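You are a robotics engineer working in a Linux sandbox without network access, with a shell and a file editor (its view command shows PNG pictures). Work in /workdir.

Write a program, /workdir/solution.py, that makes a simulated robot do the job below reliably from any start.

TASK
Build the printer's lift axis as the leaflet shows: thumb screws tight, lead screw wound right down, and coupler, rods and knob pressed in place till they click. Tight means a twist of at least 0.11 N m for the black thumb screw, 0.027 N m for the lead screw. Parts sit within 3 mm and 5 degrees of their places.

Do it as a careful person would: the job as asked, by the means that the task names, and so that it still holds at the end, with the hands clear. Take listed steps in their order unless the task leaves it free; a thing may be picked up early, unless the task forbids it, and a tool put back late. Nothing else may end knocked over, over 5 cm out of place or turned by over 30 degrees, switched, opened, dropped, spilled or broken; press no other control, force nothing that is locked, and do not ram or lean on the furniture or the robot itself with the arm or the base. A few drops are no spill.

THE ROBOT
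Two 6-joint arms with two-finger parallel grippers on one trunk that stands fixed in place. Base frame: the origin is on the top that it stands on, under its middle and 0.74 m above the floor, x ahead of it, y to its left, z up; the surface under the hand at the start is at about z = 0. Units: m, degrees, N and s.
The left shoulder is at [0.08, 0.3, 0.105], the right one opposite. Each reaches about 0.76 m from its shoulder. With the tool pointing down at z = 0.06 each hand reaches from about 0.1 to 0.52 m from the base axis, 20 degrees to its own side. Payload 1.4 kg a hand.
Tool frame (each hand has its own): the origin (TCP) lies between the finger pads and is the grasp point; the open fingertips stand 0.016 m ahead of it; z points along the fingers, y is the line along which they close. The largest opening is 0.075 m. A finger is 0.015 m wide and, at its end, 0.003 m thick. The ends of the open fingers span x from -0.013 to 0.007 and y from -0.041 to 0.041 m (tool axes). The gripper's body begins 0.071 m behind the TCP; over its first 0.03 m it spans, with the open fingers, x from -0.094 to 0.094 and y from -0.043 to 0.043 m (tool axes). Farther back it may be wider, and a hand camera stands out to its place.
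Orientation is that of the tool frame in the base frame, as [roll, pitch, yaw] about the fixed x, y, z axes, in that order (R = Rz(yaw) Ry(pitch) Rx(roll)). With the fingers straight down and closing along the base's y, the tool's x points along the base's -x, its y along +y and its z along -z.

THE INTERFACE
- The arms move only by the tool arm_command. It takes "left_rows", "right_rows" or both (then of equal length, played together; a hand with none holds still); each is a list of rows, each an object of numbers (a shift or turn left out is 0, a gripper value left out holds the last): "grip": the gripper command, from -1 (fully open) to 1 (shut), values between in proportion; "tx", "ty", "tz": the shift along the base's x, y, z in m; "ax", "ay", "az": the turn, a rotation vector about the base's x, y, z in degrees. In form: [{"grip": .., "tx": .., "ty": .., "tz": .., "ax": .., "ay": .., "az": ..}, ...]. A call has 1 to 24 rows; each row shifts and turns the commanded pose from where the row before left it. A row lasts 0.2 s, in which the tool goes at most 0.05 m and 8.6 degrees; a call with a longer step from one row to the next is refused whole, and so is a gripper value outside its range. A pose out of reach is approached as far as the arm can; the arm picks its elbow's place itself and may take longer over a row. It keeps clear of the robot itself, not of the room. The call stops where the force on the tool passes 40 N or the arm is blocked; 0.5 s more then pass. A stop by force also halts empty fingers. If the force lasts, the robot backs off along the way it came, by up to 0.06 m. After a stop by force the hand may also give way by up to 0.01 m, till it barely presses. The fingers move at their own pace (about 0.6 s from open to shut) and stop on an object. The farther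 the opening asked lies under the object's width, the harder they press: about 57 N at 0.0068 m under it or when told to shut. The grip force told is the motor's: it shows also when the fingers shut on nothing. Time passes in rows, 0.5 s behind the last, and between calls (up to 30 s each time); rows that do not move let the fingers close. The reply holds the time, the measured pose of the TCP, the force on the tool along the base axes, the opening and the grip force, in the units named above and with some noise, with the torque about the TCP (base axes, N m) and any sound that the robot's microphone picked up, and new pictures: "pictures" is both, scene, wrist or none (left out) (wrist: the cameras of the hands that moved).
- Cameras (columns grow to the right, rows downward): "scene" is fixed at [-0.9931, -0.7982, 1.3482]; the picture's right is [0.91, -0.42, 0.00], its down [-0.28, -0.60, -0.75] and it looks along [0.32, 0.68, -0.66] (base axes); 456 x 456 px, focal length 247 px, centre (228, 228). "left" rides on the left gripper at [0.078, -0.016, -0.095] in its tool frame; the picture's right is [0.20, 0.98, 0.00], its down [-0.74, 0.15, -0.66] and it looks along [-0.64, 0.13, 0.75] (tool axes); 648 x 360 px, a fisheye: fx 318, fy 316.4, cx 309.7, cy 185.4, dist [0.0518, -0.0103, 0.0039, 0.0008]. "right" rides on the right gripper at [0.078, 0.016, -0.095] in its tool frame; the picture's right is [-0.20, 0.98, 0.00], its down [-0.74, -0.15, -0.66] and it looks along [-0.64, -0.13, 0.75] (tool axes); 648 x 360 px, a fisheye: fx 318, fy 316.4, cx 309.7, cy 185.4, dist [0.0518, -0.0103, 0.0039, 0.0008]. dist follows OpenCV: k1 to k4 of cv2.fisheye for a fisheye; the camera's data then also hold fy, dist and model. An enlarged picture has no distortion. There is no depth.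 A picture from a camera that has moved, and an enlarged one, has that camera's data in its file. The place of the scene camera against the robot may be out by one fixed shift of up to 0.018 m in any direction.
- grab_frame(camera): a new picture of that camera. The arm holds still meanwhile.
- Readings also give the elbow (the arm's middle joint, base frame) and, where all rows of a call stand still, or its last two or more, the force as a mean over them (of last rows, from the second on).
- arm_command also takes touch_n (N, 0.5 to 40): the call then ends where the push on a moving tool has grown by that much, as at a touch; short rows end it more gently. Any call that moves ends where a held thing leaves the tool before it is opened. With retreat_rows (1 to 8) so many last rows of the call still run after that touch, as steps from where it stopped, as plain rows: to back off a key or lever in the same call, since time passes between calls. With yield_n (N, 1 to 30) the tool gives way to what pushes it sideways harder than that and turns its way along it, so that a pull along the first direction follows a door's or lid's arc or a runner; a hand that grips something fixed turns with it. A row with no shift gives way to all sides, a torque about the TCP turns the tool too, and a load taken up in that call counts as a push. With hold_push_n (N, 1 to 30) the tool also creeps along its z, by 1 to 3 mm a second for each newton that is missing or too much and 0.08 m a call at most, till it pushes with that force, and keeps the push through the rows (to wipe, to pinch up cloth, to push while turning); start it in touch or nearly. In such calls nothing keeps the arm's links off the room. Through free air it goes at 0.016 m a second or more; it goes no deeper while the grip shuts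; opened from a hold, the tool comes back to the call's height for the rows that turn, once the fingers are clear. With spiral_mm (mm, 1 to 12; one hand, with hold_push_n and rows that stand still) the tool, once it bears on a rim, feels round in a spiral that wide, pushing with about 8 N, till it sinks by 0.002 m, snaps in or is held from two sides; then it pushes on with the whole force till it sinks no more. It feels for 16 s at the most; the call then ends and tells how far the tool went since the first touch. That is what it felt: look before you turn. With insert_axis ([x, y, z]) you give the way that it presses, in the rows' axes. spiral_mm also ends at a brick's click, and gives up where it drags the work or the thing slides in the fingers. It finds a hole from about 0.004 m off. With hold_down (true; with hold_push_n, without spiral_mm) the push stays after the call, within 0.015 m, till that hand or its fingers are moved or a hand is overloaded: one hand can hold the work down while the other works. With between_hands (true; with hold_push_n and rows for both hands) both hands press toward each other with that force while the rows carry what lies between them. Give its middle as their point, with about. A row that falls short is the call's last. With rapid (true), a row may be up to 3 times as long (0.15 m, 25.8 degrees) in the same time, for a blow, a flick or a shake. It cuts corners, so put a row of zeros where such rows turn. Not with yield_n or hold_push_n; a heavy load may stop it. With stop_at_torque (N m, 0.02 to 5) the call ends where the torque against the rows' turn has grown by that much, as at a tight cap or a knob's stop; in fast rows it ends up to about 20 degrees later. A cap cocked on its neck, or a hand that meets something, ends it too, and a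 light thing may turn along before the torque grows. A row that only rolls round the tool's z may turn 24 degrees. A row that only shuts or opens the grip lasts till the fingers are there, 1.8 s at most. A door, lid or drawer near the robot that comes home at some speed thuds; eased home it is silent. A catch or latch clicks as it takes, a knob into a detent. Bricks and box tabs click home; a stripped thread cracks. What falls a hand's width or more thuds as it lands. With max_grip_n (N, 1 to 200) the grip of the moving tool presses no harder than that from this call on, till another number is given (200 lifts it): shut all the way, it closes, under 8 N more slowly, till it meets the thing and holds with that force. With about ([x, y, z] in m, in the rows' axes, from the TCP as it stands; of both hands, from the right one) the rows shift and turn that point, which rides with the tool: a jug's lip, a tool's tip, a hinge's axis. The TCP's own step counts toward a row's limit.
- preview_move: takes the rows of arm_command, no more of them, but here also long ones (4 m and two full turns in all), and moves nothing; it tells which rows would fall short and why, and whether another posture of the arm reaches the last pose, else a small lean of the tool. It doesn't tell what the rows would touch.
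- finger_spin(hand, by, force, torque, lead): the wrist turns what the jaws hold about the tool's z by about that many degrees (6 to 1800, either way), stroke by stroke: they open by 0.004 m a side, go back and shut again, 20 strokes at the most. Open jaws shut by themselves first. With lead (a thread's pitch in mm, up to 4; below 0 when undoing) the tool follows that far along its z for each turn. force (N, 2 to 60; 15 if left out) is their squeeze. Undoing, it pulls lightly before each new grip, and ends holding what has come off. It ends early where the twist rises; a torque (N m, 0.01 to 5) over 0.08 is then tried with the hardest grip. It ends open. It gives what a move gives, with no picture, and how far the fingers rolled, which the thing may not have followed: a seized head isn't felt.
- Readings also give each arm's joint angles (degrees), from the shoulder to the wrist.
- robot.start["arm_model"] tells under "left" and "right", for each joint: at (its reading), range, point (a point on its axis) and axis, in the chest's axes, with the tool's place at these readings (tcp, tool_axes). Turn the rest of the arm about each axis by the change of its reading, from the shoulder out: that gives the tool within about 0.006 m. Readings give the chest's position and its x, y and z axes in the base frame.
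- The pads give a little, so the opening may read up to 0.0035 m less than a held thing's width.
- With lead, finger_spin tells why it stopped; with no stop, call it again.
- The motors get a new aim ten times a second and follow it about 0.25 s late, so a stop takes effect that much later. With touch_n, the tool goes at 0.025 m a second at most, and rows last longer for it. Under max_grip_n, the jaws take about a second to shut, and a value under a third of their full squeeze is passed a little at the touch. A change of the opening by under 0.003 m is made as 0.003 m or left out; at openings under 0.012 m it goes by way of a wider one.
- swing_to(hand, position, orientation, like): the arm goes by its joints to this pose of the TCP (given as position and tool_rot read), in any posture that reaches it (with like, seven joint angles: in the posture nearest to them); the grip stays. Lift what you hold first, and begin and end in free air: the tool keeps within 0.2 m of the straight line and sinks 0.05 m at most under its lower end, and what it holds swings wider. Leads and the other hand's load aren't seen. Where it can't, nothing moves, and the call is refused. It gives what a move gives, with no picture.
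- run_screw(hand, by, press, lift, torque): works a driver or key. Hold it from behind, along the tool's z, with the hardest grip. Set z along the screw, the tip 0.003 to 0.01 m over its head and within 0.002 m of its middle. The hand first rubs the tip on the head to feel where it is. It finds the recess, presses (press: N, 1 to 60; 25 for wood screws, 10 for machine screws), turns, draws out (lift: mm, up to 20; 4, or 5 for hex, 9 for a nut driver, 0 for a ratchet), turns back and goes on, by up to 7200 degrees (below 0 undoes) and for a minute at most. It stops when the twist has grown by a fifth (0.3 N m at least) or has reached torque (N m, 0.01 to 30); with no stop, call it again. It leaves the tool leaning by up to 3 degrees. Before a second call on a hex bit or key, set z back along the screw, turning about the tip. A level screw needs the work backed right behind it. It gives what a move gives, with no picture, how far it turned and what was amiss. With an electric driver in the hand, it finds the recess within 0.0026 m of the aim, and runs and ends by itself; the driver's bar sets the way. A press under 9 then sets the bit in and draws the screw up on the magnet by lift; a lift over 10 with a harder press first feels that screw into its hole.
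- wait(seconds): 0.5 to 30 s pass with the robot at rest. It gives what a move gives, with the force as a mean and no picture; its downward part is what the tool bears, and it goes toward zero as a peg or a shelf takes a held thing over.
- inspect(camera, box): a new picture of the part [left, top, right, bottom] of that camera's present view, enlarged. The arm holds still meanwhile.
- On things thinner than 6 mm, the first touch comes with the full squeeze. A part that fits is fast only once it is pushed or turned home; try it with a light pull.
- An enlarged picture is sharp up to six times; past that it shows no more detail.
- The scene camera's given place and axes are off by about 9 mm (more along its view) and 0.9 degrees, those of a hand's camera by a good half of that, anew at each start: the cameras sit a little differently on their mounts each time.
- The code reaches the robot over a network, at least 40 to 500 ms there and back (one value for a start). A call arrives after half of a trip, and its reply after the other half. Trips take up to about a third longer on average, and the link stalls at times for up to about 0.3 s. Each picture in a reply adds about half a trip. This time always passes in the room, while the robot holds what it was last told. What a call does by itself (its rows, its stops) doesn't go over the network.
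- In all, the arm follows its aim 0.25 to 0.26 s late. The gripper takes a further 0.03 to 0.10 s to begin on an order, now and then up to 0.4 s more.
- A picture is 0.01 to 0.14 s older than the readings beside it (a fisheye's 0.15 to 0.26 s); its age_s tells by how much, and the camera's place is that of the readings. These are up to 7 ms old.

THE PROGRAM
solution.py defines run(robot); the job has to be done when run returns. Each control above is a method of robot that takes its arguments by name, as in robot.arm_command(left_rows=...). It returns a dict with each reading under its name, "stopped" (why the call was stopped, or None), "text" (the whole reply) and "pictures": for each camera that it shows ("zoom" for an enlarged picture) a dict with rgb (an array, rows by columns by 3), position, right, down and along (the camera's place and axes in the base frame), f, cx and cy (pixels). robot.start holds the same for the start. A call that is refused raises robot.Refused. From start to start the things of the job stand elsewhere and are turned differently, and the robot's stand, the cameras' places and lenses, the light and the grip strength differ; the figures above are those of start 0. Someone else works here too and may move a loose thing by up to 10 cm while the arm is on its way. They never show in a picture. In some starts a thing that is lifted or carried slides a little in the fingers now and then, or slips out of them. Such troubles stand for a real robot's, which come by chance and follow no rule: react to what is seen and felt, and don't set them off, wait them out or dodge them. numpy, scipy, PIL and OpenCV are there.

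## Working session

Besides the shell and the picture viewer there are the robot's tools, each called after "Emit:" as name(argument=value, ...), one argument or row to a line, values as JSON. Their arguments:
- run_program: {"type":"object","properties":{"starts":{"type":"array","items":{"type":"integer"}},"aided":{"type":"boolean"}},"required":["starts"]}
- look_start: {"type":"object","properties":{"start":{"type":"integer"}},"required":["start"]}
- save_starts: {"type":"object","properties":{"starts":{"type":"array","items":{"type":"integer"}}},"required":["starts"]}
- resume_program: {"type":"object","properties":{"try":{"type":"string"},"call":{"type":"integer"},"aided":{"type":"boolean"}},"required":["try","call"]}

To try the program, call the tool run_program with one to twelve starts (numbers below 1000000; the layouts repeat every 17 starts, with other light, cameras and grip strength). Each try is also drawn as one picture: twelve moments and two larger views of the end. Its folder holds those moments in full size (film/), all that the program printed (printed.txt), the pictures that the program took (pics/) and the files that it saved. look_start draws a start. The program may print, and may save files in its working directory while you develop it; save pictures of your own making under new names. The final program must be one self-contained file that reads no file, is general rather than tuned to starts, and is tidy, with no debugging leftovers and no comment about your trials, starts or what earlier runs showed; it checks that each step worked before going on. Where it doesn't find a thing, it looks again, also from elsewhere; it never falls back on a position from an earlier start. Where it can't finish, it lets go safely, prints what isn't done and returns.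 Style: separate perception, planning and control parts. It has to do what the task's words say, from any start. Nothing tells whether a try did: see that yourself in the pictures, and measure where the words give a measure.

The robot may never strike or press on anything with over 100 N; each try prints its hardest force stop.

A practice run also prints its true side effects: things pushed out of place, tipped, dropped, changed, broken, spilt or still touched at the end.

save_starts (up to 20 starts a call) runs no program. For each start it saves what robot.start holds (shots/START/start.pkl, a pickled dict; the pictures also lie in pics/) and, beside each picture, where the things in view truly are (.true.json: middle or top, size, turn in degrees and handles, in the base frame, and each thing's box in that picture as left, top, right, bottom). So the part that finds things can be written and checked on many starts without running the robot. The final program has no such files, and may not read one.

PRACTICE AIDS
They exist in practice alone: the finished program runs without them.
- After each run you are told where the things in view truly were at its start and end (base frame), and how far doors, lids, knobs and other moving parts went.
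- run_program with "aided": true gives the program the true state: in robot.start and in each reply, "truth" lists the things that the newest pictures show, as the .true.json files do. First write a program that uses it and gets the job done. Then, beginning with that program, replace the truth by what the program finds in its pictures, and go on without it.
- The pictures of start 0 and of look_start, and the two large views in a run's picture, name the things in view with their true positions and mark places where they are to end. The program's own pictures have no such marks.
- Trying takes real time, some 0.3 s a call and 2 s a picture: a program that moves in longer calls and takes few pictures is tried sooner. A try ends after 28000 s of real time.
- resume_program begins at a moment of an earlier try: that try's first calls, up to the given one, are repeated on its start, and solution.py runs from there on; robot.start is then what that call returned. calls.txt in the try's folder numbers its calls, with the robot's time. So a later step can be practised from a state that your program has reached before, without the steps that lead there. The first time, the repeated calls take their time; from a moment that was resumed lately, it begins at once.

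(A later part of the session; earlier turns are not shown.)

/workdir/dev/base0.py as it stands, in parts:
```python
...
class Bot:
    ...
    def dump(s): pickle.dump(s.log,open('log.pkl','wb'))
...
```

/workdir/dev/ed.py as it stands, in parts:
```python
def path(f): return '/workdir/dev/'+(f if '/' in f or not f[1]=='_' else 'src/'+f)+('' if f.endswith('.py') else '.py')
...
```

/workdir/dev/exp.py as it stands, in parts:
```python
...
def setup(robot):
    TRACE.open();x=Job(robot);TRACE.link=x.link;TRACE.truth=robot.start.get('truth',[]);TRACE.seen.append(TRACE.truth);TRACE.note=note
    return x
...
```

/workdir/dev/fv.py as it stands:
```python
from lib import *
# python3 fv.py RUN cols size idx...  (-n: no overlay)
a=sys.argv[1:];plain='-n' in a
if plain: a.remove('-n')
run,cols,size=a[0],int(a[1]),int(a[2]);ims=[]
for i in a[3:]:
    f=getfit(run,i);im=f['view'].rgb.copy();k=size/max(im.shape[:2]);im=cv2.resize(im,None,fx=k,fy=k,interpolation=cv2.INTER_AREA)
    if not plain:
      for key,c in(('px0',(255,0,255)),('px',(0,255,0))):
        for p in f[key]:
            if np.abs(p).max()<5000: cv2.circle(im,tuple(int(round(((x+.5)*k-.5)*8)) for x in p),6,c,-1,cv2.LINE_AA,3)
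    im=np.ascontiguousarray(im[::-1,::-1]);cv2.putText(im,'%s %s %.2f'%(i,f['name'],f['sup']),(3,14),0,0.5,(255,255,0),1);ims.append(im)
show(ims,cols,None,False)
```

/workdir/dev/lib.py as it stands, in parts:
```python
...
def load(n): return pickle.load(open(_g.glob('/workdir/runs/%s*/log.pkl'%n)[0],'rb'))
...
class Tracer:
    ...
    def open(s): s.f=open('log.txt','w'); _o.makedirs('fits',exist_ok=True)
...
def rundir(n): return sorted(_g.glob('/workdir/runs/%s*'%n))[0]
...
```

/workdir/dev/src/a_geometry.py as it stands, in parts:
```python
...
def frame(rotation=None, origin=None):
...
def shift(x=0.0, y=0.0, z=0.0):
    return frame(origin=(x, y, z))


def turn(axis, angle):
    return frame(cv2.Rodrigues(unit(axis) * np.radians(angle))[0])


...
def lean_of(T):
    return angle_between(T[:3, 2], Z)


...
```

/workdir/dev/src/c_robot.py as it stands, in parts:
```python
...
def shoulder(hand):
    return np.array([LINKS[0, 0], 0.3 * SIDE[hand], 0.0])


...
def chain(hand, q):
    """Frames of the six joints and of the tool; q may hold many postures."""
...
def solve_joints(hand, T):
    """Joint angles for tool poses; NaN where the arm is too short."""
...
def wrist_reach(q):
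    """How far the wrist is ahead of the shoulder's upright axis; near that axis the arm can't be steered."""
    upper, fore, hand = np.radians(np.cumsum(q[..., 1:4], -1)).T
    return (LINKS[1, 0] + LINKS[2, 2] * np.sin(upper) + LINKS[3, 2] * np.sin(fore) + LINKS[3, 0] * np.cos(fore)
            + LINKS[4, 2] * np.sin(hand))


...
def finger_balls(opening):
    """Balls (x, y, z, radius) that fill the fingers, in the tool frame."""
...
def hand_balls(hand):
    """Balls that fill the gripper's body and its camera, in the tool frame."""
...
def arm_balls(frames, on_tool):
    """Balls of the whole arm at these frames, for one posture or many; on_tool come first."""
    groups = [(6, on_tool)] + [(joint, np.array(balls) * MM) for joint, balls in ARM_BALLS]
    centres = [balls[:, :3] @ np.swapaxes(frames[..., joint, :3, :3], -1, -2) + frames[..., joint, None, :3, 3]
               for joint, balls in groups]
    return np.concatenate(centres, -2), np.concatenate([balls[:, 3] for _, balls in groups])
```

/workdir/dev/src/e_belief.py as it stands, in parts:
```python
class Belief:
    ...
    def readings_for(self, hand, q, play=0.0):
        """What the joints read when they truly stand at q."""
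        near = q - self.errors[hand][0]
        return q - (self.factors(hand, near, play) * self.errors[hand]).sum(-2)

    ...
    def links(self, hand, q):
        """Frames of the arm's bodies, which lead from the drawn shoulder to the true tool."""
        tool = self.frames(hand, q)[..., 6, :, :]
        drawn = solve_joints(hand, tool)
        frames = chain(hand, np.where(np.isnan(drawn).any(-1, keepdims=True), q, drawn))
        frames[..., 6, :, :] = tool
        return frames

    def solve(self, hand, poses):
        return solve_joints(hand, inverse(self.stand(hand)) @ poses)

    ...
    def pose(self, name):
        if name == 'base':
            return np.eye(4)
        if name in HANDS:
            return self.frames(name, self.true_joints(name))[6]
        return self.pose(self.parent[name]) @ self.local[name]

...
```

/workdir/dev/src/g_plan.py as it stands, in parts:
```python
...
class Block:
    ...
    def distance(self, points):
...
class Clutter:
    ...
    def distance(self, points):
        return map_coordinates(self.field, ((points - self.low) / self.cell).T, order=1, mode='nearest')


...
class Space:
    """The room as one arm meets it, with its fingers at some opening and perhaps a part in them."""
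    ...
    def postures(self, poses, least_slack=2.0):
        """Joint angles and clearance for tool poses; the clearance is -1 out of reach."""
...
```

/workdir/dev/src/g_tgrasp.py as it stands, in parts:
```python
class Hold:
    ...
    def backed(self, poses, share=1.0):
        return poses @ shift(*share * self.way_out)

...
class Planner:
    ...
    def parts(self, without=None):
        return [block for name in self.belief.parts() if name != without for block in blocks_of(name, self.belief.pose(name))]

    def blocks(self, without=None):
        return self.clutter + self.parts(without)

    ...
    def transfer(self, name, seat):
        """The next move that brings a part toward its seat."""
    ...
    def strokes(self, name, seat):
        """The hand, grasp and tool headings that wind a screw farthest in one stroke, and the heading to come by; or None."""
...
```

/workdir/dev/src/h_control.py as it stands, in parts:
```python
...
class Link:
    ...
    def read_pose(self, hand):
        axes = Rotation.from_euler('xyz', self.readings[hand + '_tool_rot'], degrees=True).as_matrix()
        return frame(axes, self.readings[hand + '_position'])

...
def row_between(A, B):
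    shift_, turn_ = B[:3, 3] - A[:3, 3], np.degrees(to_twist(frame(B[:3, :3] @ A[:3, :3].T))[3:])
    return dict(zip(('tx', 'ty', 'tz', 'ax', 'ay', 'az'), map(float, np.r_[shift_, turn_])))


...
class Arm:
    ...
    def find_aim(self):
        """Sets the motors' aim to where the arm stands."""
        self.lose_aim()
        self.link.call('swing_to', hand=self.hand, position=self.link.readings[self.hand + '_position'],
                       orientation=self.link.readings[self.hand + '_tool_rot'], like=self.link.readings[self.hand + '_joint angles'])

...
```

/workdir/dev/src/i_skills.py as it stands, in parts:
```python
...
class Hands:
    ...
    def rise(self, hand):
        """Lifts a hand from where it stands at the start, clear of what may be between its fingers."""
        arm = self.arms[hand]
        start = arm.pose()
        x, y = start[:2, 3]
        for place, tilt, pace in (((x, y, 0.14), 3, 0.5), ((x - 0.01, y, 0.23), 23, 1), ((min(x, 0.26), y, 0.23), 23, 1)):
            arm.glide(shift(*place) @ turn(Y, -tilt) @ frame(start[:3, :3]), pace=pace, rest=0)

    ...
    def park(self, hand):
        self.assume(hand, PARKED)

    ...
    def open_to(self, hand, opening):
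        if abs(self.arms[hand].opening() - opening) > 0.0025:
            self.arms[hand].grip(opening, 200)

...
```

View /workdir/runs/034_start0/film.png

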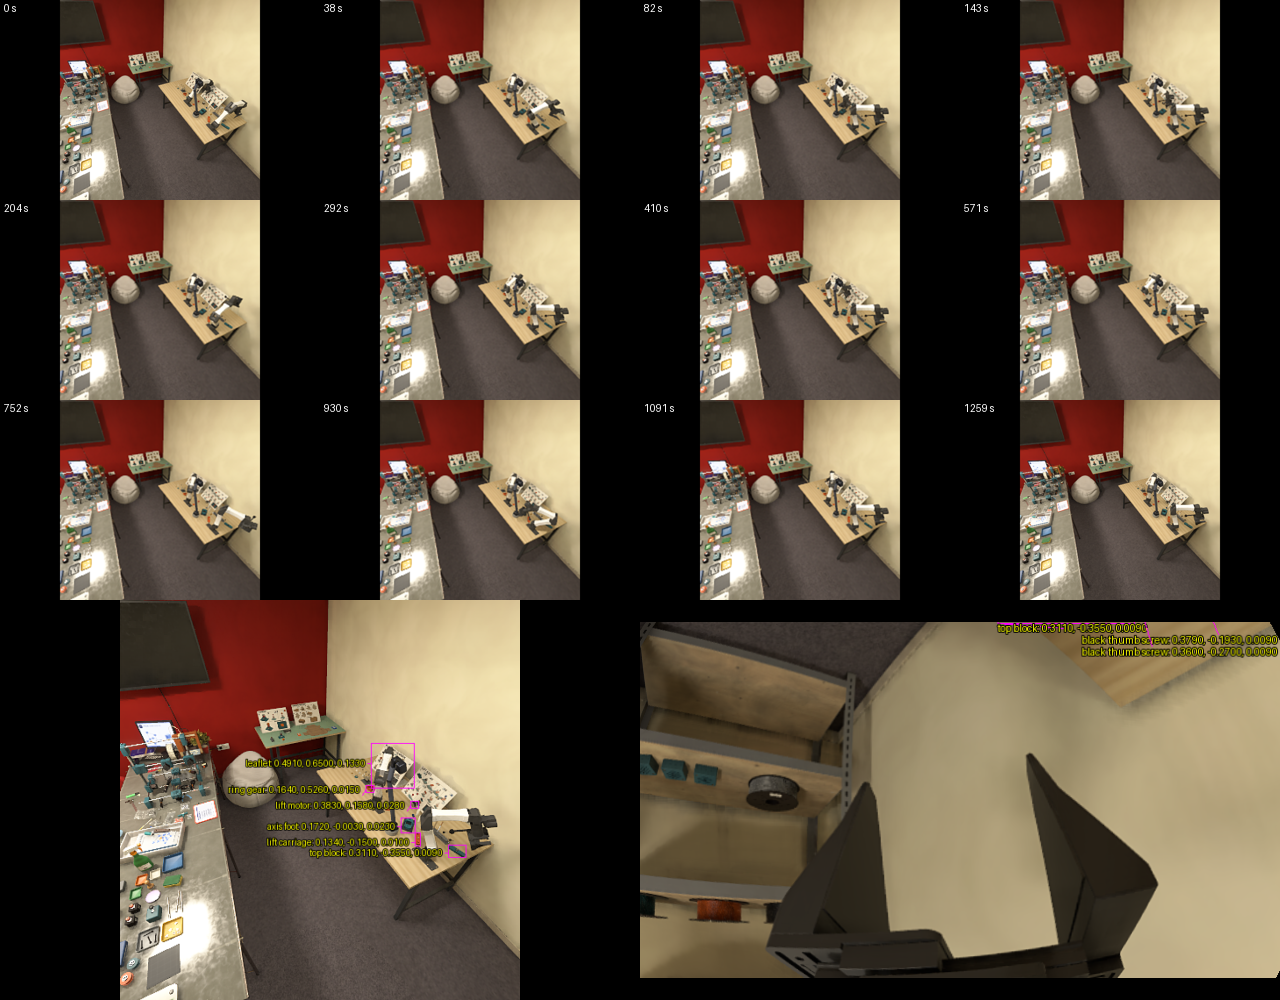

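```bash
cd /workdir; grep -n -B12 -A8 "left the tool" runs/025_start4/log.txt | cut -c1-220; for d in runs/0[12]*_start* runs/03*; do n=$(grep -c "gripped" $d/log.txt 2>/dev/null); [ -n "$n" ] && [ "$n" -gt 0 ] && echo -n "$(basename $d):$n "; done
```

```text
133-[301 600] stroke name=screw 1 height=1.3288 twist=0.03 F=[-0.2 -1.7  2.3] miss=[2.  1.  0.7]
134-[311 625] stroke name=screw 1 height=0.8177 twist=0.05 F=[ 0.3 -2.3  2.9] miss=[ 1.3  1.1 -0.1]
135-[314 627] fit#80 left foot sup 0.77 n 274 surprise 0.8  [-0.1  0.5 -0.2  0.   0.1  0.2]
136-[315 627] fit#81 right foot sup 0.77 n 333 surprise 1.3  [-0.4 -0.3 -0.1  0.  -0.  -0.1]
137-[316 627] fit#82 left screw 1 sup 0.65 n 97 surprise 0.6  [-0.2  0.1 -0.  -0.   0.1  0. ]
138-[324 652] stroke name=screw 1 height=0.3413 twist=0.05 F=[-0.2 -1.5  2.1] miss=[1.4 1.  0.1]
139-[333 676] stroke name=screw 1 height=0.0 twist=0.04 F=[-0.5 -1.2  1.7] miss=[ 2.3  1.4 -0.1]
140-[343 702] stroke name=screw 1 height=0.0 twist=0.05 F=[ 0.5 -1.8  2.3] miss=[ 2.   1.4 -0.3]
141-[346 705] fit#83 left foot sup 0.83 n 271 surprise 0.5  [ 0.1 -0.1 -0.1 -0.   0.   0.1]
142-[347 705] fit#84 right foot sup 0.76 n 331 surprise 1.2  [ 0.1  0.6 -0.   0.  -0.   0. ]
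143-[348 705] fit#85 left screw 1 sup 0.62 n 97 surprise 0.8  [ 0.   0.1 -0.3 -0.2 -0.  -0. ]
144-[355 728] stroke name=screw 1 height=-0.2528 twist=0.05 F=[ 0.1 -1.5  2.7] miss=[1.6 1.  0.5]
145:[364 749]   reply arm_command {} stopped in row 9 (left hand): the held thing left the tool; the commanded pose is now the measured one ['stopped in row 9 (left hand): the held thing left the tool; the commanded pose
146-[364 752] stroke name=screw 1 height=-0.2528 twist=0.01 F=[ 0.1 -0.8 -0.3] miss=[-13.8  -7.   -2.2]
147-[374 778] stroke name=screw 1 height=-0.2528 twist=0.23 F=[-1.  -1.4  3.2] miss=[0.7 1.3 2. ]
148-[378 787] CHECKPOINT screw 1 378
149-[378 787] move name=screw 2 hand=right cost=7.6237 tilt=90.0 pinch=[-0.005  0.     0.027] relay=[0.187, 0.117, 0.002]
150-[381 797] fit#86 right screw 2 sup 0.74 n 190 surprise 0.2  [-0.1  0.2 -0.2 -0.1  0.   0. ]
151-[383 800] fit#87 right screw 2 sup 0.72 n 189 surprise 0.8  [-0.   0.  -0.6  0.1  0.   0. ]
152-[388 806] gripped name=screw 2 w=0.0154 miss=[0.1 0.5 0.1]
153-[394 821] fit#88 right screw 2 sup 0.74 n 137 surprise 1.8  [-1.3 -0.1  0.4 -0.1 -0.4 -0. ]
011_start3:1 012_start3:2 022_start10:2 025_start1:3 025_start11:3 025_start3:3 025_start4:6 026_start3:3 028_start12:4 028_start3:5 028_start5:6 028_start6:5 030_start3:7 032_start3:2 034_start0:2 034_start6:7 034_start7:5 
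```

```bash
cd /workdir/dev; python3 fv.py -n 034_start0 4 380 50 51 52 56 60 61 62 63; grep -n "fit#5[0-2]" ../runs/034_start0/log.txt | cut -c1-200
```

```text
84:[217 374] fit#50 left motor sup 0.95 n 341 surprise 1.2  [ 1.1 -1.  -0.  -0.  -0.1  0. ]
85:[219 376] fit#51 left motor sup 0.93 n 347 surprise 0.6  [ 0.5  0.3 -0.1 -0.  -0.  -0. ]
90:[240 404] fit#52 left motor sup 0.04 n 402 surprise 0.8 BAD [ 0.8  0.2  0.1 -0.   0.3  0.1]
```

View /tmp/a.png

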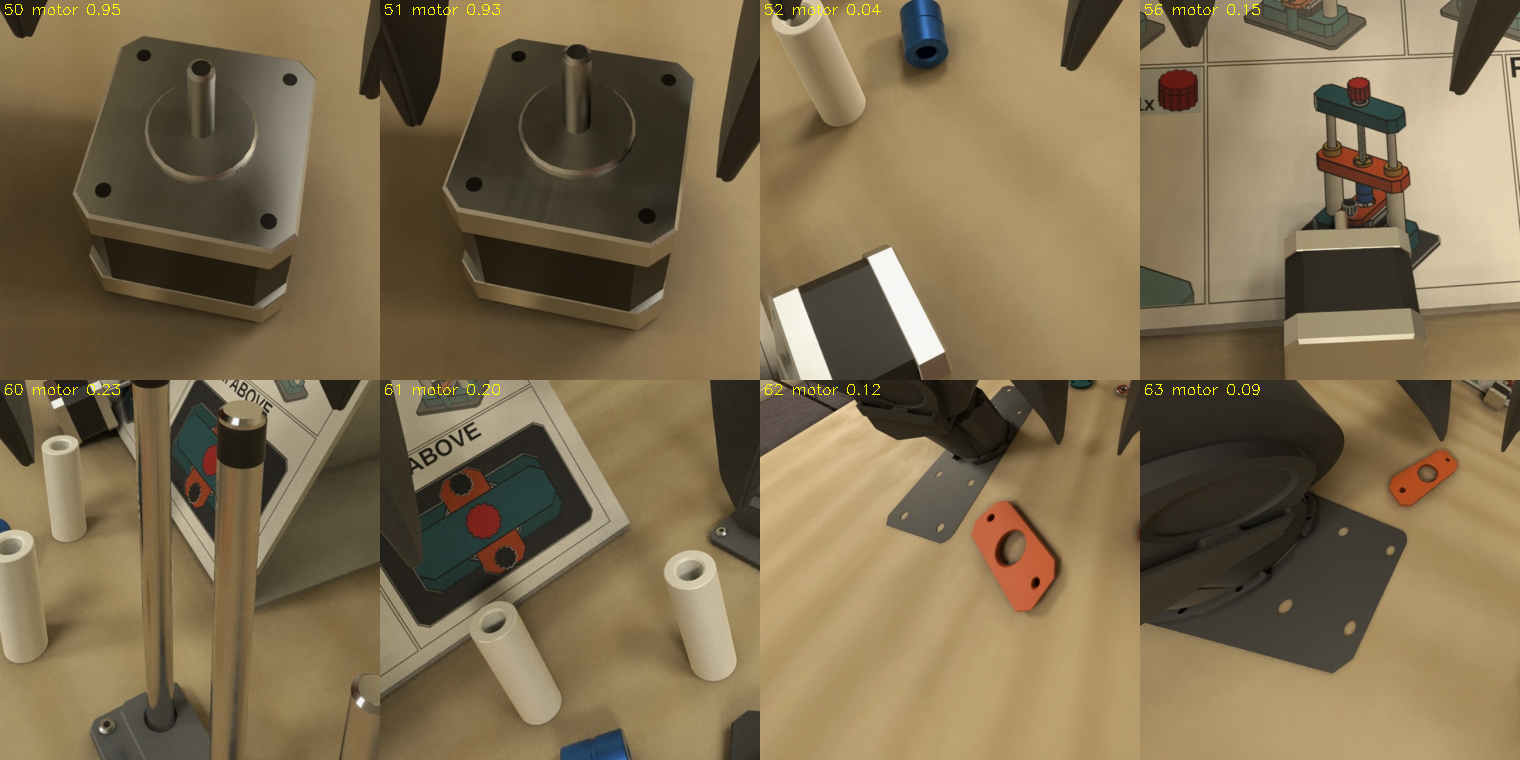

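```bash
cd /workdir; for s in 0 6 7 16; do echo == $s; grep -E "screw [12]|COMPARE" runs/034_start$s/log.txt | awk '/STEP/{exit} {print}' | sed 's/COMPARE.*lead screw/COMPARE/' | cut -c1-170 | head -14; done
```

```text
== 0
[122 208] fit#37 right screw 1 sup 0.15 n 101 surprise 1.9 BAD [-0.1 -0.3  0.9  1.1 -0.2  0. ]
[122 208] fit#38 right screw 2 sup 0.28 n 102 surprise 2.0 BAD [-0.2 -0.3  1.   1.  -0.5  0. ]
[125 214] identify name=screw 1 merits=[(0.88, 90, 129), (0.87, 90, 130), (0.73, 75, 142), (0.69, 75, 132)]
[125 214] fit#39 right screw 1 sup 0.95 n 190 surprise 1.1  [ 0.1 -1.6  5.6 -0.3  0.1  0. ]
[128 223] identify name=screw 2 merits=[(0.59, 75, 173), (0.55, 75, 154), (0.52, 75, -163), (0.48, 75, 40)]
[128 223] fit#40 left screw 2 sup 0.66 n 136 surprise 2.6  [ 0.  12.5 -1.1 -0.5 -1.   0.2]
[180 315] COMPARE [-4, -1, -1] 2/0 | screw 1 [-3, 2, -1] 90/90 | screw 2 [-89, 605, -3] 73/90 | top block [-3, 0, 1] 0/0 ABSENT []
== 6
[110 178] fit#36 right screw 1 sup 0.13 n 102 surprise 1.8 BAD [-0.  -0.4  0.9  0.9 -0.1  0. ]
[110 178] fit#37 right screw 2 sup 0.16 n 102 surprise 1.9 BAD [-0.3 -0.2  1.   0.8 -0.9  0. ]
[113 184] identify name=screw 1 merits=[(0.77, 90, -172), (0.77, 90, -172), (0.67, 75, -158), (0.65, 75, -156)]
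[113 184] fit#38 right screw 1 sup 0.85 n 144 surprise 1.1  [-0.1 -1.6  5.9 -0.  -0.1 -0. ]
[117 194] identify name=screw 2 merits=[(0.54, 75, 172), (0.53, 75, -78), (0.53, 75, -172), (0.52, 75, -83)]
[117 194] fit#39 left screw 2 sup 0.59 n 140 surprise 1.1  [ 0.8 -2.9  1.8  0.9 -1.  -0.3]
[117 194] COMPARE [0, 1, -1] 1/0 | screw 1 [-1, 1, -1] 89/90 | screw 2 [-197, 526, -2] 73/90 ABSENT []
== 7
[111 195] fit#37 right screw 1 sup 0.13 n 102 surprise 1.9 BAD [ 0.1 -0.4  0.9  1.1  0.2  0. ]
[111 195] fit#38 right screw 2 sup 0.16 n 102 surprise 1.9 BAD [-0.3 -0.2  1.   0.8 -0.8  0. ]
[115 202] identify name=screw 1 merits=[(0.88, 90, -46), (0.84, 90, -45), (0.79, 75, -48), (0.79, 75, -48)]
[115 202] fit#39 right screw 1 sup 0.90 n 159 surprise 1.0  [ 0.4  0.1  4.3 -1.4 -0.6  0. ]
[119 211] identify name=screw 2 merits=[(0.51, 75, 110), (0.51, 75, -139), (0.45, 90, -11), (0.45, 75, 147)]
[119 211] fit#40 left screw 2 sup 0.56 n 137 surprise 1.7  [-1.2 -7.2 -4.9  1.8 -0.5 -0.5]
[119 211] COMPARE [-1, 0, -1] 1/3 | screw 1 [-1, -1, -1] 89/90 | screw 2 [7, 600, -3] 74/90 ABSENT []
== 16
[112 188] fit#37 right screw 1 sup 0.22 n 102 surprise 0.8 BAD [ 0.2  0.  -0.2 -0.5  0.5 -0. ]
[112 188] fit#38 right screw 2 sup 0.08 n 101 surprise 1.3 BAD [-0.1  0.2 -0.4 -1.1 -0.4 -0. ]
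[115 194] identify name=screw 1 merits=[(0.52, 90, -68), (0.52, 75, -65), (0.52, 75, -168), (0.51, 75, 178)]
[115 194] fit#39 left screw 1 sup 0.56 n 140 surprise 2.1  [ 1.   2.2  1.6 12.5 -1.2 -3.5]
[118 201] identify name=screw 2 merits=[(0.86, 90, 34), (0.76, 75, 33), (0.71, 75, -147), (0.63, 90, -147)]
[118 201] fit#40 right screw 2 sup 0.96 n 179 surprise 0.3  [-0.2 -0.3  0.3 -0.1  0.4  0. ]
[118 201] COMPARE [-3, 1, -1] 1/0 | screw 1 [-64, 644, -3] 73/90 | screw 2 [-2, 3, -1] 90/90 ABSENT []
```

```bash
cd /workdir; W=420 dev/lg 034_start16 "STEP turn" | head -16; W=200 dev/lg 034_start6 "STEP turn" | grep -v "fit#" | grep -v "stroke name" | head -70
```

```text
[118 201] STEP turn the foot into reach cpu 27 rss 496 foot [0.219, 0.089] -162 | 
[118 201] site site=False move=False
[118 201] STEP fit the motor cpu 27 rss 496 foot [0.219, 0.089] -162 | 
[118 201] move name=motor hand=left cost=2.0919 tilt=20.0 pinch=[0.     0.     0.0325] relay=False
[122 208]   reply arm_command {} None ["left hand out of reach, approached as far as the arm can: row 1 (row 1: the arm would meet the robot's body; short by 0.004 m and 2.0 degrees)"]
[123 210] MISHAP Setback the left arm stopped: a pose was out of reach ['fit', 'fetch', 'take', 'grasp', 'glide', 'follow']
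[125 211] move name=motor hand=left cost=1.6881 tilt=10.0 pinch=[0.   0.   0.03] relay=False
[128 213]   reply arm_command {} None ["left hand out of reach, approached as far as the arm can: row 1 (row 1: the arm would meet the robot's body; short by 0.004 m and 1.0 degrees)"]
[129 214] MISHAP Setback the left arm stopped: a pose was out of reach ['fit', 'fetch', 'take', 'grasp', 'glide', 'follow']
[131 216] move name=motor hand=left cost=1.7632 tilt=10.0 pinch=[0.   0.   0.03] relay=False
[134 217]   reply arm_command {} None ["left hand out of reach, approached as far as the arm can: row 1 (row 1: the arm would meet the robot's body; short by 0.006 m and 1.0 degrees)"]
[135 219] MISHAP Setback the left arm stopped: a pose was out of reach ['fit', 'fetch', 'take', 'grasp', 'glide', 'follow']
[137 220] move name=motor hand=left cost=1.7899 tilt=10.0 pinch=[0.     0.     0.0325] relay=False
[140 221]   reply arm_command {} None ["left hand out of reach, approached as far as the arm can: row 1 (row 1: the arm would meet the robot's body; short by 0.008 m and 1.0 degrees)"]
[141 223] MISHAP Setback the left arm stopped: a pose was out of reach ['fit', 'fetch', 'take', 'grasp', 'glide', 'follow']
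[143 225] move name=motor hand=left cost=1.7443 tilt=10.0 pinch=[0.     0.     0.0325] relay=False
[117 194] STEP turn the foot into reach cpu 27 rss 494 foot [0.184, -0.09] -54 | 
[117 194] site site=False move=False
[117 194] STEP fit the motor cpu 27 rss 494 foot [0.184, -0.09] -54 | 
[117 194] move name=motor hand=left cost=0.6615 tilt=0.0 pinch=[0.   0.   0.03] relay=False
[124 205] gripped name=motor w=0.0418 miss=[ 0.3 -0.2  0.3]
[142 228] enter name=motor attempt=0 miss=0.5584 past=4.8407 F=[ 0.5 -0.7 -2.3]
[144 231] lowered name=motor height=0.9214 floor=0.0 F=[ 0.1  0.3 -1.5]
[148 233] check name=motor seen=True off=[-0.4261 -0.0567 -0.1047] angle=0.2098
[148 233] STEP fit the strap cpu 28 rss 494 foot [0.184, -0.09] -54 | motor [0, 0, 0]/0
[148 233] move name=strap hand=left cost=0.9547 tilt=0.0 pinch=[0.     0.     0.0086] relay=False
[158 248] gripped name=strap w=0.0329 miss=[ 0.3  0.1 -0.1]
[174 266] enter name=strap attempt=0 miss=0.2645 past=6.9894 F=[ 0.8 -0.7  0.7]
[179 271] enter name=strap attempt=0 miss=0.294 past=2.072 F=[-0.5 -0.6  3.9]
[181 274] lowered name=strap height=0.2021 floor=0.0 F=[ 0.6 -0.5  3.2]
[185 277] check name=strap seen=True off=[-0.0106 -0.444   0.2408] angle=0.576
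[185 277] STEP fit the screw 1 cpu 30 rss 494 foot [0.184, -0.09] -54 | motor [0, 0, 0]/0 | strap [0, 0, 0]/0
[185 277] move name=screw 1 hand=right cost=7.5322 tilt=90.0 pinch=[0.005 0.    0.027] relay=[0.283, -0.033, 0.002]
[193 295] gripped name=screw 1 w=0.0156 miss=[ 0.3  0.1 -1.1]
[205 315] lowered name=screw 1 height=-0.2152 floor=0.0 F=[ 0.9 -0.6  2.7]
[207 318] move name=screw 1 hand=left cost=4.2858 tilt=32.0 pinch=[0.0011 0.     0.0287] relay=False
[219 334] gripped name=screw 1 w=0.0154 miss=[0.4 0.5 0.3]
[236 354] enter name=screw 1 attempt=0 miss=0.5527 past=0.2946 F=[-0.1  0.   2.3]
[248 363] enter name=screw 1 attempt=1 miss=0.4211 past=4.9328 F=[-0.1  0.   1.1]
[250 366] lowered name=screw 1 height=5.1599 floor=5.3 F=[ 0.  -1.6  2.4]
[254 368] check name=screw 1 seen=True off=[ 0.062  -0.891   5.4343] angle=0.7487
[254 368] STEP fit the screw 2 cpu 42 rss 494 foot [0.184, -0.09] -54 | strap [0, 0, 0]/0 | screw 1 [0, 0, 5]/0
[254 368] move name=screw 2 hand=left cost=4.7828 tilt=50.0 pinch=[0.0015 0.     0.0283] relay=False
[264 380] gripped name=screw 2 w=0.0187 miss=[1.3 0.2 2.4]
[282 399] enter name=screw 2 attempt=0 miss=0.6145 past=5.5504 F=[ 0.3 -0.2  1.2]
[284 402] lowered name=screw 2 height=3.4046 floor=5.3 F=[ 1.  -0.2  0.6]
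[288 404] check name=screw 2 seen=True off=[-0.5269 -0.336   2.6359] angle=0.3557
[288 404] STEP run screw 1 in cpu 43 rss 494 foot [0.184, -0.09] -54 | screw 1 [0, 0, 5]/0 | screw 2 [-50, -36, 5]/0
[388 640]   reply arm_command {'stop_at_torque': 0.15} stopped in row 13 (right hand): the torque grew by the amount asked; the commanded pose is now the measured one []
[394 655] check name=screw 1 seen=True off=[ 0.0961 -0.0694 -0.1069] angle=0.6169
[394 655] STEP tighten screw 2 cpu 45 rss 556 foot [0.184, -0.091] -54 | screw 1 [0, 0, -1]/0 | screw 2 [-50, -36, -1]/0
[419 697] MISHAP Missing the screw 2 is not where it was ['tighten', 'till_stopped', 'stroke']
[428 707] hunt name=screw 2 merit=0.2454 change=[ 1.3 -0.5 14.7  3.   4.6  4.3]
[428 707] hunt name=screw 2 merit=0.2396 change=[ 3.   1.6 14.6  1.2  4.9  1.6]
[428 707] hunt name=screw 2 merit=0.2211 change=[-0.8 -0.2 15.5  1.2  2.9 -6.5]
[433 714] hunt name=screw 2 merit=0.0618 change=[ 2.5 -1.9 16.8  2.3  3.   4.3]
[433 714] hunt name=screw 2 merit=0.0549 change=[ 2.6  2.  14.3 -0.1  3.   1.7]
[433 714] hunt name=screw 2 merit=0.0507 change=[ 2.1 -0.8 16.3 -2.9 -1.   2.7]
[446 744] identify name=screw 2 merits=[(0.0, 90, 179), (0.0, 90, 149), (0.0, 90, 117), (0.0, 90, 101)]
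[448 748] identify name=screw 2 merits=[(0.49, 75, -145), (0.48, 90, -87), (0.45, 75, -115), (0.43, 90, -119)]
[451 768] identify name=screw 2 merits=[(0.1, 90, 54), (0.07, 75, 88), (0.06, 90, 95), (0.05, 75, 43)]
[454 778] identify name=screw 2 merits=[(0.0, 90, 178), (0.0, 90, 151), (0.0, 90, 119), (0.0, 90, 102)]
[458 786] identify name=screw 2 merits=[(0.11, 75, -84), (0.1, 90, -79), (0.08, 90, -173), (0.07, 75, -59)]
[460 792] identify name=screw 2 merits=[(0.01, 90, -22), (0.01, 90, -46), (0.01, 75, 91), (0.01, 75, 54)]
[470 808] identify name=screw 2 merits=[(0.0, 90, 149), (0.0, 90, 120), (0.0, 90, 88), (0.0, 90, 64)]
[472 813] identify name=screw 2 merits=[(0.0, 90, 155), (0.0, 90, 131), (0.0, 90, 96), (0.0, 90, 60)]
[474 815] identify name=screw 2 merits=[(0.0, 90, 155), (0.0, 90, 116), (0.0, 90, 83), (0.0, 90, 60)]
[478 822] identify name=screw 2 merits=[(0.14, 75, -17), (0.12, 90, -22), (0.11, 90, 83), (0.11, 90, -147)]
[482 830] identify name=screw 2 merits=[(0.0, 90, 155), (0.0, 90, 132), (0.0, 90, 88), (0.0, 90, 61)]
[485 835] identify name=screw 2 merits=[(0.0, 90, 164), (0.0, 90, 149), (0.0, 90, 125), (0.0, 90, 89)]
[523 902] identify name=screw 2 merits=[(0.0, 90, 172), (0.0, 90, 137), (0.0, 90, 114), (0.0, 90, 91)]
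[527 910] identify name=screw 2 merits=[(0.04, 90, 7), (0.0, 90, 178), (0.0, 90, 150), (0.0, 90, 117)]
[529 913] identify name=screw 2 merits=[(0.56, 75, 172), (0.54, 75, 90), (0.54, 75, -174), (0.52, 90, -168)]
[529 913] move name=screw 2 hand=right cost=4.3887 tilt=38.0 pinch=[0.0012 0.     0.0286] relay=False
[533 920] hunt name=screw 2 merit=0.2208 change=[ 2.  18.9 -5.8  0.7 -0.3  0.2]
[533 920] hunt name=screw 2 merit=0.0073 change=[-0.6  1.7  2.5  3.1  0.1  0.9]
[533 920] hunt name=screw 2 merit=0.0072 change=[ 2.1  4.1 -6.8  4.9 -0.   1.3]
[533 920] MISHAP Missing the screw 2 is not where it was ['tighten', 'fit', 'fetch', 'take', 'grasp']
[538 924] hunt name=screw 2 merit=0.222 change=[ 0.5 16.9 -1.   1.6 -0.1  0.3]
[538 924] hunt name=screw 2 merit=0.222 change=[ 2.4 18.  -7.   2.1 -0.3  0.6]
[538 924] hunt name=screw 2 merit=0.2116 change=[ 0.2 17.7 -0.2  3.6 -0.   0.9]
[541 928] hunt name=screw 2 merit=0.3095 change=[-1.6  1.7  5.4 -1.9 -0.1 -0.6]
[541 928] hunt name=screw 2 merit=0.3024 change=[-1.7  1.7  5.4 -2.  -0.  -0.5]
[541 928] hunt name=screw 2 merit=0.3024 change=[-1.7  1.3  5.3 -3.3  0.3 -1.1]
[550 944] identify name=screw 2 merits=[(0.6, 75, 90), (0.54, 90, 77), (0.49, 75, 176), (0.48, 90, 103)]
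[550 944] move name=screw 2 hand=right cost=4.4507 tilt=44.0 pinch=[-0.0014  0.      0.0284] relay=False
```

```bash
cd /workdir/dev; cat > t1.py <<'E'
from exp import *
x,_=pickle.load(open(rundir('034_start7')+'/0261.ck','rb'))
b=x.belief;P=x.planner;name='screw 1';seat=SEATS[name];hold=seat.thread.hold
axis = frame(origin=(b.pose(seat.parent) @ seat.pose)[:3, 3]);print(axis[:3,3],{h:b.errors[h][0] for h in HANDS})
grasps, costs = hold.grasps(0.0);angles = np.arange(0, -360, -10.0)
poses = axis @ np.array([turn(Z, angle) for angle in angles]) @ grasps[:, None]
for hand in HANDS:
    sp=Space(b,hand,P.blocks(name),hold.width+hold.spare);q,g=sp.postures(poses,4)
    sp2=Space(b,hand,P.parts(name),hold.width+hold.spare);q2,g2=sp2.postures(poses,4)
    for G,r,r2 in list(zip(grasps,g,g2))[4:9]:
        print(hand,round(180-lean_of(G)),''.join('.' if v==-1 else 'x' if v<0.0015 else 'O' for v in r),''.join('.' if v==-1 else 'x' if v<0.0015 else 'O' for v in r2))
print(P.strokes(name,seat))
C=P.clutter[0];im=np.clip(C.heights*1500,0,255).astype(np.uint8)[::-1,::-1];cv2.imwrite('/tmp/a.png',cv2.resize(im,None,fx=4,fy=4,interpolation=0))
E
python3 t1.py
```

```text
[ 0.148  -0.101   0.0366] {'left': array([-0.6717, -0.2919, -0.3934, -3.2168, -1.172 ,  2.0374]), 'right': array([ 0.1825, -0.467 , -0.133 , -0.8278,  2.2762,  1.7443])}
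left 20 ................xxxxx...........xxxx ................xxxxx...........xxxx
left 10 x..............xxxxxx...........xxxx x..............xxxxxx...........xxxx
left 0 xxxxOOOOxxxxxxxxxxxx............xxxx xxxxOOOOxxxxxxxxxxxx............xxxx
left 10 xxxxxxxxxxxxxxxxxxxx.............xxx xxxxxxxxxxxxxxxxxxxx.............xxx
left 20 xxxxxxxxxxxxxxxxxx................xx xxxxxxxxxxxxxxxxxx................xx
right 20 xxxxxxxx........xxxxxxxxxxxxxxxxxxxx xxxxxxxx........xxxxxxxxxxxxxxxxxxxx
right 10 xxxxxxx..........xxxxxxxxxxxxxxxxxxx xxxxxxx..........xxxxxxxxxxxxxxxxxxx
right 0 xxxxOOO...........xxxOOOOOOxxxxxxxxx xxxxOOO...........xxxOOOOOOxxxxxxxxx
right 10 xxxxxx.............xxxxxxxxxxxxxxxxx xxxxxx.............xxxxxxxxxxxxxxxxx
right 20 xxxxx..............xxxxxxxxxxxxxxxxx xxxxx..............xxxxxxxxxxxxxxxxx
('right', array([[-1.   ,  0.   ,  0.   , -0.001],
       [ 0.   ,  1.   ,  0.   ,  0.   ],
       [ 0.   ,  0.   , -1.   ,  0.036],
       [ 0.   ,  0.   ,  0.   ,  1.   ]]), array([-210., -220., -230., -240., -250., -260.]), np.float64(-230.0))
```

```bash
cd /workdir/dev; cat > why.py <<'E'
from exp import *
def why(sp,q):
    """the limiting term of Space.clearance for one posture"""
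    centres,radii=arm_balls(sp.belief.links(sp.hand,q[None]),sp.on_tool);c=centres[0];count=len(sp.on_tool);nf=len(sp.fingers)
    nm=lambda i:'finger%d'%i if i<nf else 'hand%d'%(i-nf) if i<count else 'arm%d'%(i-count)
    moving=np.r_[:count,count+BELOW_ELBOW:len(radii)];o=[((c[moving,2]-radii[moving]).min(),'table')]
    for k,B in enumerate(sp.blocks):
        d=B.distance(c[moving])-radii[moving];o.append((d.min(),'%s-%s'%(nm(moving[d.argmin()]),'clutter' if isinstance(B,Clutter) else 'trunk%d'%TRUNK.index(B) if B in TRUNK else 'B%s'%(B.pose[:3,3]*1e3).round().astype(int).tolist())))
    o.append((wrist_reach(q)-0.055,'wrist'));co=np.r_[:nf:5,nf:count];own=count+np.arange(BELOW_ELBOW)
    a=cdist(c[co],c[own])-radii[co,None]-radii[own];i,j=np.unravel_index(a.argmin(),a.shape);o.append((a.min(),'self %s-%s'%(nm(co[i]),nm(own[j]))))
    return [(round(g*1e3,1),n) for g,n in sorted(o)[:2]]
E
cat > t1.py <<'E'
from why import *
x,_=pickle.load(open(rundir('034_start7')+'/0261.ck','rb'))
b=x.belief;P=x.planner;name='screw 1';seat=SEATS[name];hold=seat.thread.hold
axis = frame(origin=(b.pose(seat.parent) @ seat.pose)[:3, 3])
grasps, costs = hold.grasps(0.0);angles = np.arange(0, -360, -20.0)
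poses = axis @ np.array([turn(Z, angle) for angle in angles]) @ grasps[6]
for hand in HANDS:
    sp=Space(b,hand,P.blocks(name),hold.width+hold.spare);q,g=sp.postures(poses,4)
    for a,u,v in zip(angles,q,g):
        if v>-1: print(hand,a,why(sp,u))
x,_=pickle.load(open(sorted(_g.glob(rundir('034_start16')+'/*.ck'))[-1],'rb')) if 0 else pickle.load(open(rundir('034_start16')+'/0118.ck','rb'))
b=x.belief;P=x.planner;m=P.transfer('motor',SEATS['motor']);T=b.pose('motor')@m.spin@m.grasp;print(T[:3,3],b.errors['left'][0],b.local['left stand'][:3,3])
sp=Space(b,m.hand,P.blocks('motor'),0.055)
for s in (1,0.7,0.35,0):
    q=b.solve(m.hand,m.hold.backed(T,s));print(q.round(),why(sp,q))
    r=b.readings_for('left',q);fr=chain('left',r);c,rad=arm_balls(fr,sp.on_tool);n=len(sp.on_tool);print('  as read',(cdist(c[:n],c[n:n+7])-rad[:n,None]-rad[n:n+7]).min(0).round(4))
E
python3 t1.py
```

```text
left 0.0 [(np.float64(1.4), 'finger0-B[176, -89, 50]'), (np.float64(6.3), 'finger13-B[176, -88, 58]')]
left -20.0 [(np.float64(1.4), 'finger0-B[176, -89, 50]'), (np.float64(2.6), 'finger13-B[176, -88, 58]')]
left -40.0 [(np.float64(1.6), 'finger1-B[176, -89, 50]'), (np.float64(7.3), 'finger15-B[176, -88, 58]')]
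left -60.0 [(np.float64(1.5), 'finger1-B[176, -89, 50]'), (np.float64(8.8), 'finger3-B[176, -88, 47]')]
left -80.0 [(np.float64(1.5), 'finger1-B[176, -89, 50]'), (np.float64(8.6), 'finger5-B[176, -88, 47]')]
left -100.0 [(np.float64(1.4), 'finger1-B[176, -89, 50]'), (np.float64(9.2), 'finger5-B[176, -88, 47]')]
left -120.0 [(np.float64(1.4), 'finger1-B[176, -89, 50]'), (np.float64(9.7), 'finger5-B[176, -88, 42]')]
left -140.0 [(np.float64(1.4), 'finger1-B[176, -89, 50]'), (np.float64(9.8), 'finger5-B[176, -88, 42]')]
left -160.0 [(np.float64(1.4), 'finger5-B[176, -89, 50]'), (np.float64(10.4), 'finger4-B[176, -88, 42]')]
left -180.0 [(np.float64(1.4), 'finger5-B[176, -89, 50]'), (np.float64(9.6), 'finger4-B[176, -88, 42]')]
left -320.0 [(np.float64(1.4), 'finger4-B[176, -89, 50]'), (np.float64(9.0), 'finger20-B[176, -88, 58]')]
left -340.0 [(np.float64(1.4), 'finger0-B[176, -89, 50]'), (np.float64(9.8), 'finger1-B[176, -88, 42]')]
right 0.0 [(np.float64(1.4), 'finger0-B[176, -89, 50]'), (np.float64(6.3), 'finger13-B[176, -88, 58]')]
right -20.0 [(np.float64(1.4), 'finger0-B[176, -89, 50]'), (np.float64(2.6), 'finger13-B[176, -88, 58]')]
right -40.0 [(np.float64(1.6), 'finger1-B[176, -89, 50]'), (np.float64(7.3), 'finger15-B[176, -88, 58]')]
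right -60.0 [(np.float64(1.5), 'finger1-B[176, -89, 50]'), (np.float64(8.8), 'finger3-B[176, -88, 47]')]
right -180.0 [(np.float64(1.4), 'finger5-B[176, -89, 50]'), (np.float64(9.6), 'finger4-B[176, -88, 42]')]
right -200.0 [(np.float64(1.4), 'finger5-B[176, -89, 50]'), (np.float64(9.6), 'finger2-B[176, -88, 42]')]
right -220.0 [(np.float64(1.6), 'finger4-B[176, -89, 50]'), (np.float64(8.7), 'finger4-B[176, -88, 47]')]
right -240.0 [(np.float64(1.6), 'finger4-B[176, -89, 50]'), (np.float64(8.8), 'finger4-B[176, -88, 47]')]
right -260.0 [(np.float64(1.5), 'finger4-B[176, -89, 50]'), (np.float64(8.4), 'finger0-B[176, -88, 47]')]
right -280.0 [(np.float64(1.5), 'finger4-B[176, -89, 50]'), (np.float64(4.8), 'finger12-B[176, -88, 58]')]
right -300.0 [(np.float64(1.4), 'finger4-B[176, -89, 50]'), (np.float64(3.1), 'finger12-B[176, -88, 58]')]
right -320.0 [(np.float64(1.4), 'finger4-B[176, -89, 50]'), (np.float64(9.0), 'finger20-B[176, -88, 58]')]
right -340.0 [(np.float64(1.4), 'finger0-B[176, -89, 50]'), (np.float64(9.8), 'finger1-B[176, -88, 42]')]
[0.1481 0.3481 0.0413] [-0.1685 -0.2323  0.2096  5.3674  0.5053 -1.2016] [ 0.0841  0.3041 -0.0034]
[ 75. -18. 135.  81.   8. -27.] [(np.float64(11.6), 'self finger35-arm1'), (np.float64(30.6), 'finger5-trunk2')]
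  as read [0.0399 0.0186 0.0214 0.0414 0.0394 0.0597 0.0981]
[ 74. -19. 138.  78.   9. -28.] [(np.float64(11.8), 'self finger35-arm1'), (np.float64(27.8), 'finger5-trunk2')]
  as read [0.0331 0.0159 0.0174 0.037  0.0399 0.0647 0.1057]
[ 73. -19. 142.  74.   9. -28.] [(np.float64(15.8), 'self finger35-arm1'), (np.float64(25.8), 'finger35-trunk2')]
  as read [0.0276 0.0139 0.014  0.033  0.0425 0.0718 0.1152]
[ 72. -18. 145.  71.   9. -29.] [(np.float64(14.4), 'self hand25-arm1'), (np.float64(20.9), 'finger43-trunk2')]
  as read [0.0248 0.0117 0.0123 0.0314 0.0472 0.0802 0.1254]
```

```bash
cd /workdir; cat > solution.py <<'E'
import sys; sys.path.insert(0,'/workdir/dev')
from exp import *
@guarded
def run(robot):
    x=setup(robot);b=x.belief
    for h in HANDS: x.hands.rise(h)
    x.hands.park('right');x.hands.park('left');h='left';a=x.hands.arms[h]
    rng=np.random.default_rng(0);out=[];on=np.vstack([finger_balls(0.055),hand_balls(h)]);n=len(on)
    x.hands.open_to(h,0.055);a.find_aim()
    here=x.link.read_pose(h);t0=time.time()
    while len(out)<500:
        if len(out)%5<4:
            r=rng.uniform(0.06,0.2);an=np.radians(rng.uniform(-90,100));p=shoulder(h)+[r*np.cos(an),r*np.sin(an),rng.uniform(0.02,0.12)]
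        else:
            r=rng.uniform(0.06,0.2);an=np.radians(rng.uniform(-10,80));p=np.array([r*np.cos(an),r*np.sin(an),rng.uniform(0.03,0.2)])
        T=shift(*p)@turn([*rng.normal(size=2),0],rng.uniform(0,45))@turn(Z,rng.uniform(0,360))@DOWN
        q=solve_joints(h,T)
        if np.isnan(q).any() or (q<LOWEST+3).any() or (q>HIGHEST-3).any() or wrist_reach(q)<0.055: continue
        c,rad=arm_balls(chain(h,q),on);g=min((cdist(c[:n],c[n:n+7])-rad[:n,None]-rad[n:n+7]).min(),min((B.distance(c[:n])-rad[:n]).min() for B in TRUNK))
        if not -0.005<g<0.04: continue
        try: r=robot.preview_move(left_rows=[row_between(here,T)])
        except robot.Refused as e: r={'text':'REF '+str(e)}
        out.append((q,g,r['text']))
    pickle.dump(out,open('prev.pkl','wb'));print(time.time()-t0)
    for o in out[:6]: print(o[0].round(),round(o[1],3),o[2][:250])
E
```

```text
(no output)
```

Emit:
run_program(
  starts=[16],
  aided=true,
)

```text
start 16: the program ran to its end; ended at 53 s after 510 calls; force stops 0; side effects: none; picture: runs/035_start16/film.png
truly, at the start (base frame, m): axis foot middle [0.219, 0.089, 0.023], turned -162.0 degrees; motor strap middle [0.352, 0.25, 0.004], turned -70.0 degrees; stop sleeve middle [0.327, -0.09, 0.03], turned -162.0 degrees; brass bushing middle [0.385, 0.102, 0.012], turned -127.0 degrees; stop sleeve middle [0.301, 0.378, 0.03], turned -69.0 degrees; brass bushing middle [0.407, 0.184, 0.012], turned -72.0 degrees; lift carriage middle [0.323, -0.183, 0.01], turned -24.0 degrees; top block middle [0.205, -0.094, 0.009], turned 109.0 degrees; black thumb screw middle [0.455, -0.169, 0.009], turned -60.0 degrees; guide rod middle [0.412, -0.036, 0.09], turned 90.0 degrees; black thumb screw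 middle [0.446, -0.259, 0.009], turned -146.0 degrees; guide rod middle [0.412, -0.078, 0.09], turned 90.0 degrees; shaft coupler middle [0.279, 0.23, 0.01], turned 37.0 degrees; lead screw middle [0.412, -0.12, 0.073], turned 90.0 degrees; jog knob middle [0.456, 0.167, 0.009], turned -62.0 degrees; filament drive wheel middle [0.38, 0.472, 0.009], turned 90.0 degrees
truly, at the end (base frame, m): axis foot middle [0.219, 0.089, 0.023], turned -162.0 degrees; motor strap middle [0.352, 0.25, 0.004], turned -70.0 degrees; brass bushing middle [0.385, 0.102, 0.012], turned -127.0 degrees; stop sleeve middle [0.301, 0.378, 0.03], turned -69.0 degrees; brass bushing middle [0.407, 0.184, 0.012], turned -72.0 degrees; lift carriage middle [0.323, -0.183, 0.01], turned -24.0 degrees; top block middle [0.205, -0.094, 0.009], turned 109.0 degrees; black thumb screw middle [0.455, -0.169, 0.009], turned -60.0 degrees; guide rod middle [0.412, -0.036, 0.09], turned 90.0 degrees; black thumb screw middle [0.446, -0.259, 0.009], turned -146.0 degrees; shaft coupler middle [0.279, 0.23, 0.01], turned 37.0 degrees; jog knob middle [0.456, 0.167, 0.009], turned -62.0 degrees; output carrier middle [0.247, 0.485, 0.018], turned -105.0 degrees; output bearing middle [0.317, 0.472, 0.004], turned 90.0 degrees; ring gear middle [0.264, 0.576, 0.015], turned -82.0 degrees; filament drive wheel middle [0.38, 0.472, 0.009], turned 90.0 degrees
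44.09788942337036
[-97. -10. 156.  49. -39.  40.] -0.004 left hand would fall short: row 1 (row 1: the arm would meet the robot's body; short by 0.182 m and 103.0 degrees; no clear posture reaches the last pose from here; it does with the tool turned by [17.0, 17.0, 18.0] degrees about the base axes)
[  77.  -18.  138.   82.   24. -107.] 0.009 left hand would fall short: row 1 (row 1: the arm would meet the robot's body; short by 0.004 m and 4.0 degrees; no clear posture reaches the last pose from here; it does with the tool turned by [-14.0, -3.0, -4.0] degrees about the base axes)
[ 50.   1. 125.  63. -11.  -5.] 0.029 every row is in reach
[ 62. -18. 139.  63.   8.  30.] -0.005 left hand would fall short: row 1 (row 1: the arm would meet the robot's body; short by 0.034 m and 5.0 degrees; no clear posture reaches the last pose from here; it does with the tool turned by [-13.0, -8.0, 0.0] degrees about the base axes)
[-79.   2. 121.  57.   0.   3.] 0.024 every row is in reach
[-69.   3. 113.  77.   6.   5.] 0.038 left hand would fall short: row 1 (row 1: joint 4 at its end (1 is at the shoulder); short by 0.204 m and 69.0 degrees; another posture of the arm reaches the last pose)
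```

```bash
cd /workdir/dev; cat > t2.py <<'E'
from exp import *
o=pickle.load(open(rundir('035')+'/prev.pkl','rb'));h='left'
on=np.vstack([finger_balls(0.055),hand_balls(h)]);n=len(on);nf=len(finger_balls(0.055))
rows=[]
for q,g,t in o:
    y=1 if 'every row' in t or 'another posture of the arm reaches' in t else 0 if 'no clear posture' in t else None
    if y is None: print(t[:150]);continue
    c,rad=arm_balls(chain(h,q),on);D=cdist(c[:n],c[n:n+7])-rad[:n,None]-rad[n:n+7]
    grp=[slice(0,nf),slice(nf,nf+26),slice(nf+26,nf+29),slice(nf+29,n)]
    rows.append((y,'every row' in t,*[D[s,:3].min() for s in grp],*[D[s,3:].min() for s in grp],*[(TRUNK[0].distance(c[s])-rad[s]).min() for s in grp],*q))
R=np.array(rows);print(len(R),R[:,0].mean(),R[:,1].mean())
names='f-sh rail-sh body-sh cam-sh f-up rail-up body-up cam-up f-pole rail-pole body-pole cam-pole'.split()
G=R[:,2:14];k=G.argmin(1)
for j,nm in enumerate(names):
    m=k==j
    if m.sum(): print(nm,m.sum(),'refused',np.sort((G[m&(R[:,0]==0),j]*1e3).round()).astype(int)[-8:],'ok(direct)',np.sort((G[m&(R[:,1]==1),j]*1e3).round()).astype(int)[:10])
E
python3 t2.py
```

```text
500 0.792 0.536
f-sh 173 refused [28 29 32 32 38 39 45 46] ok(direct) [ 4  4  7  8  9  9 10 11 11 12]
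rail-sh 44 refused [ 6  7 18 21 21 28 36 41] ok(direct) [ 7  7  8  9 12 19 20 24 26 28]
body-sh 2 refused [10 15] ok(direct) []
cam-sh 59 refused [-5  1  1 10 14 19] ok(direct) [-3 -2 -1 -1  0  2  5  5  5  5]
cam-up 110 refused [-2 -1  2  4] ok(direct) [-5 -3  0  0  0  0  1  2  2  3]
f-pole 30 refused [ 2 38] ok(direct) [-2 13 17 24 24 32 39]
rail-pole 28 refused [25] ok(direct) [-4  6 27]
body-pole 22 refused [ 2  4 41] ok(direct) [ 1  3  6  9 22 23 29]
cam-pole 32 refused [] ok(direct) [ 1  3 14 18 20 20 23 27 29 31]
```

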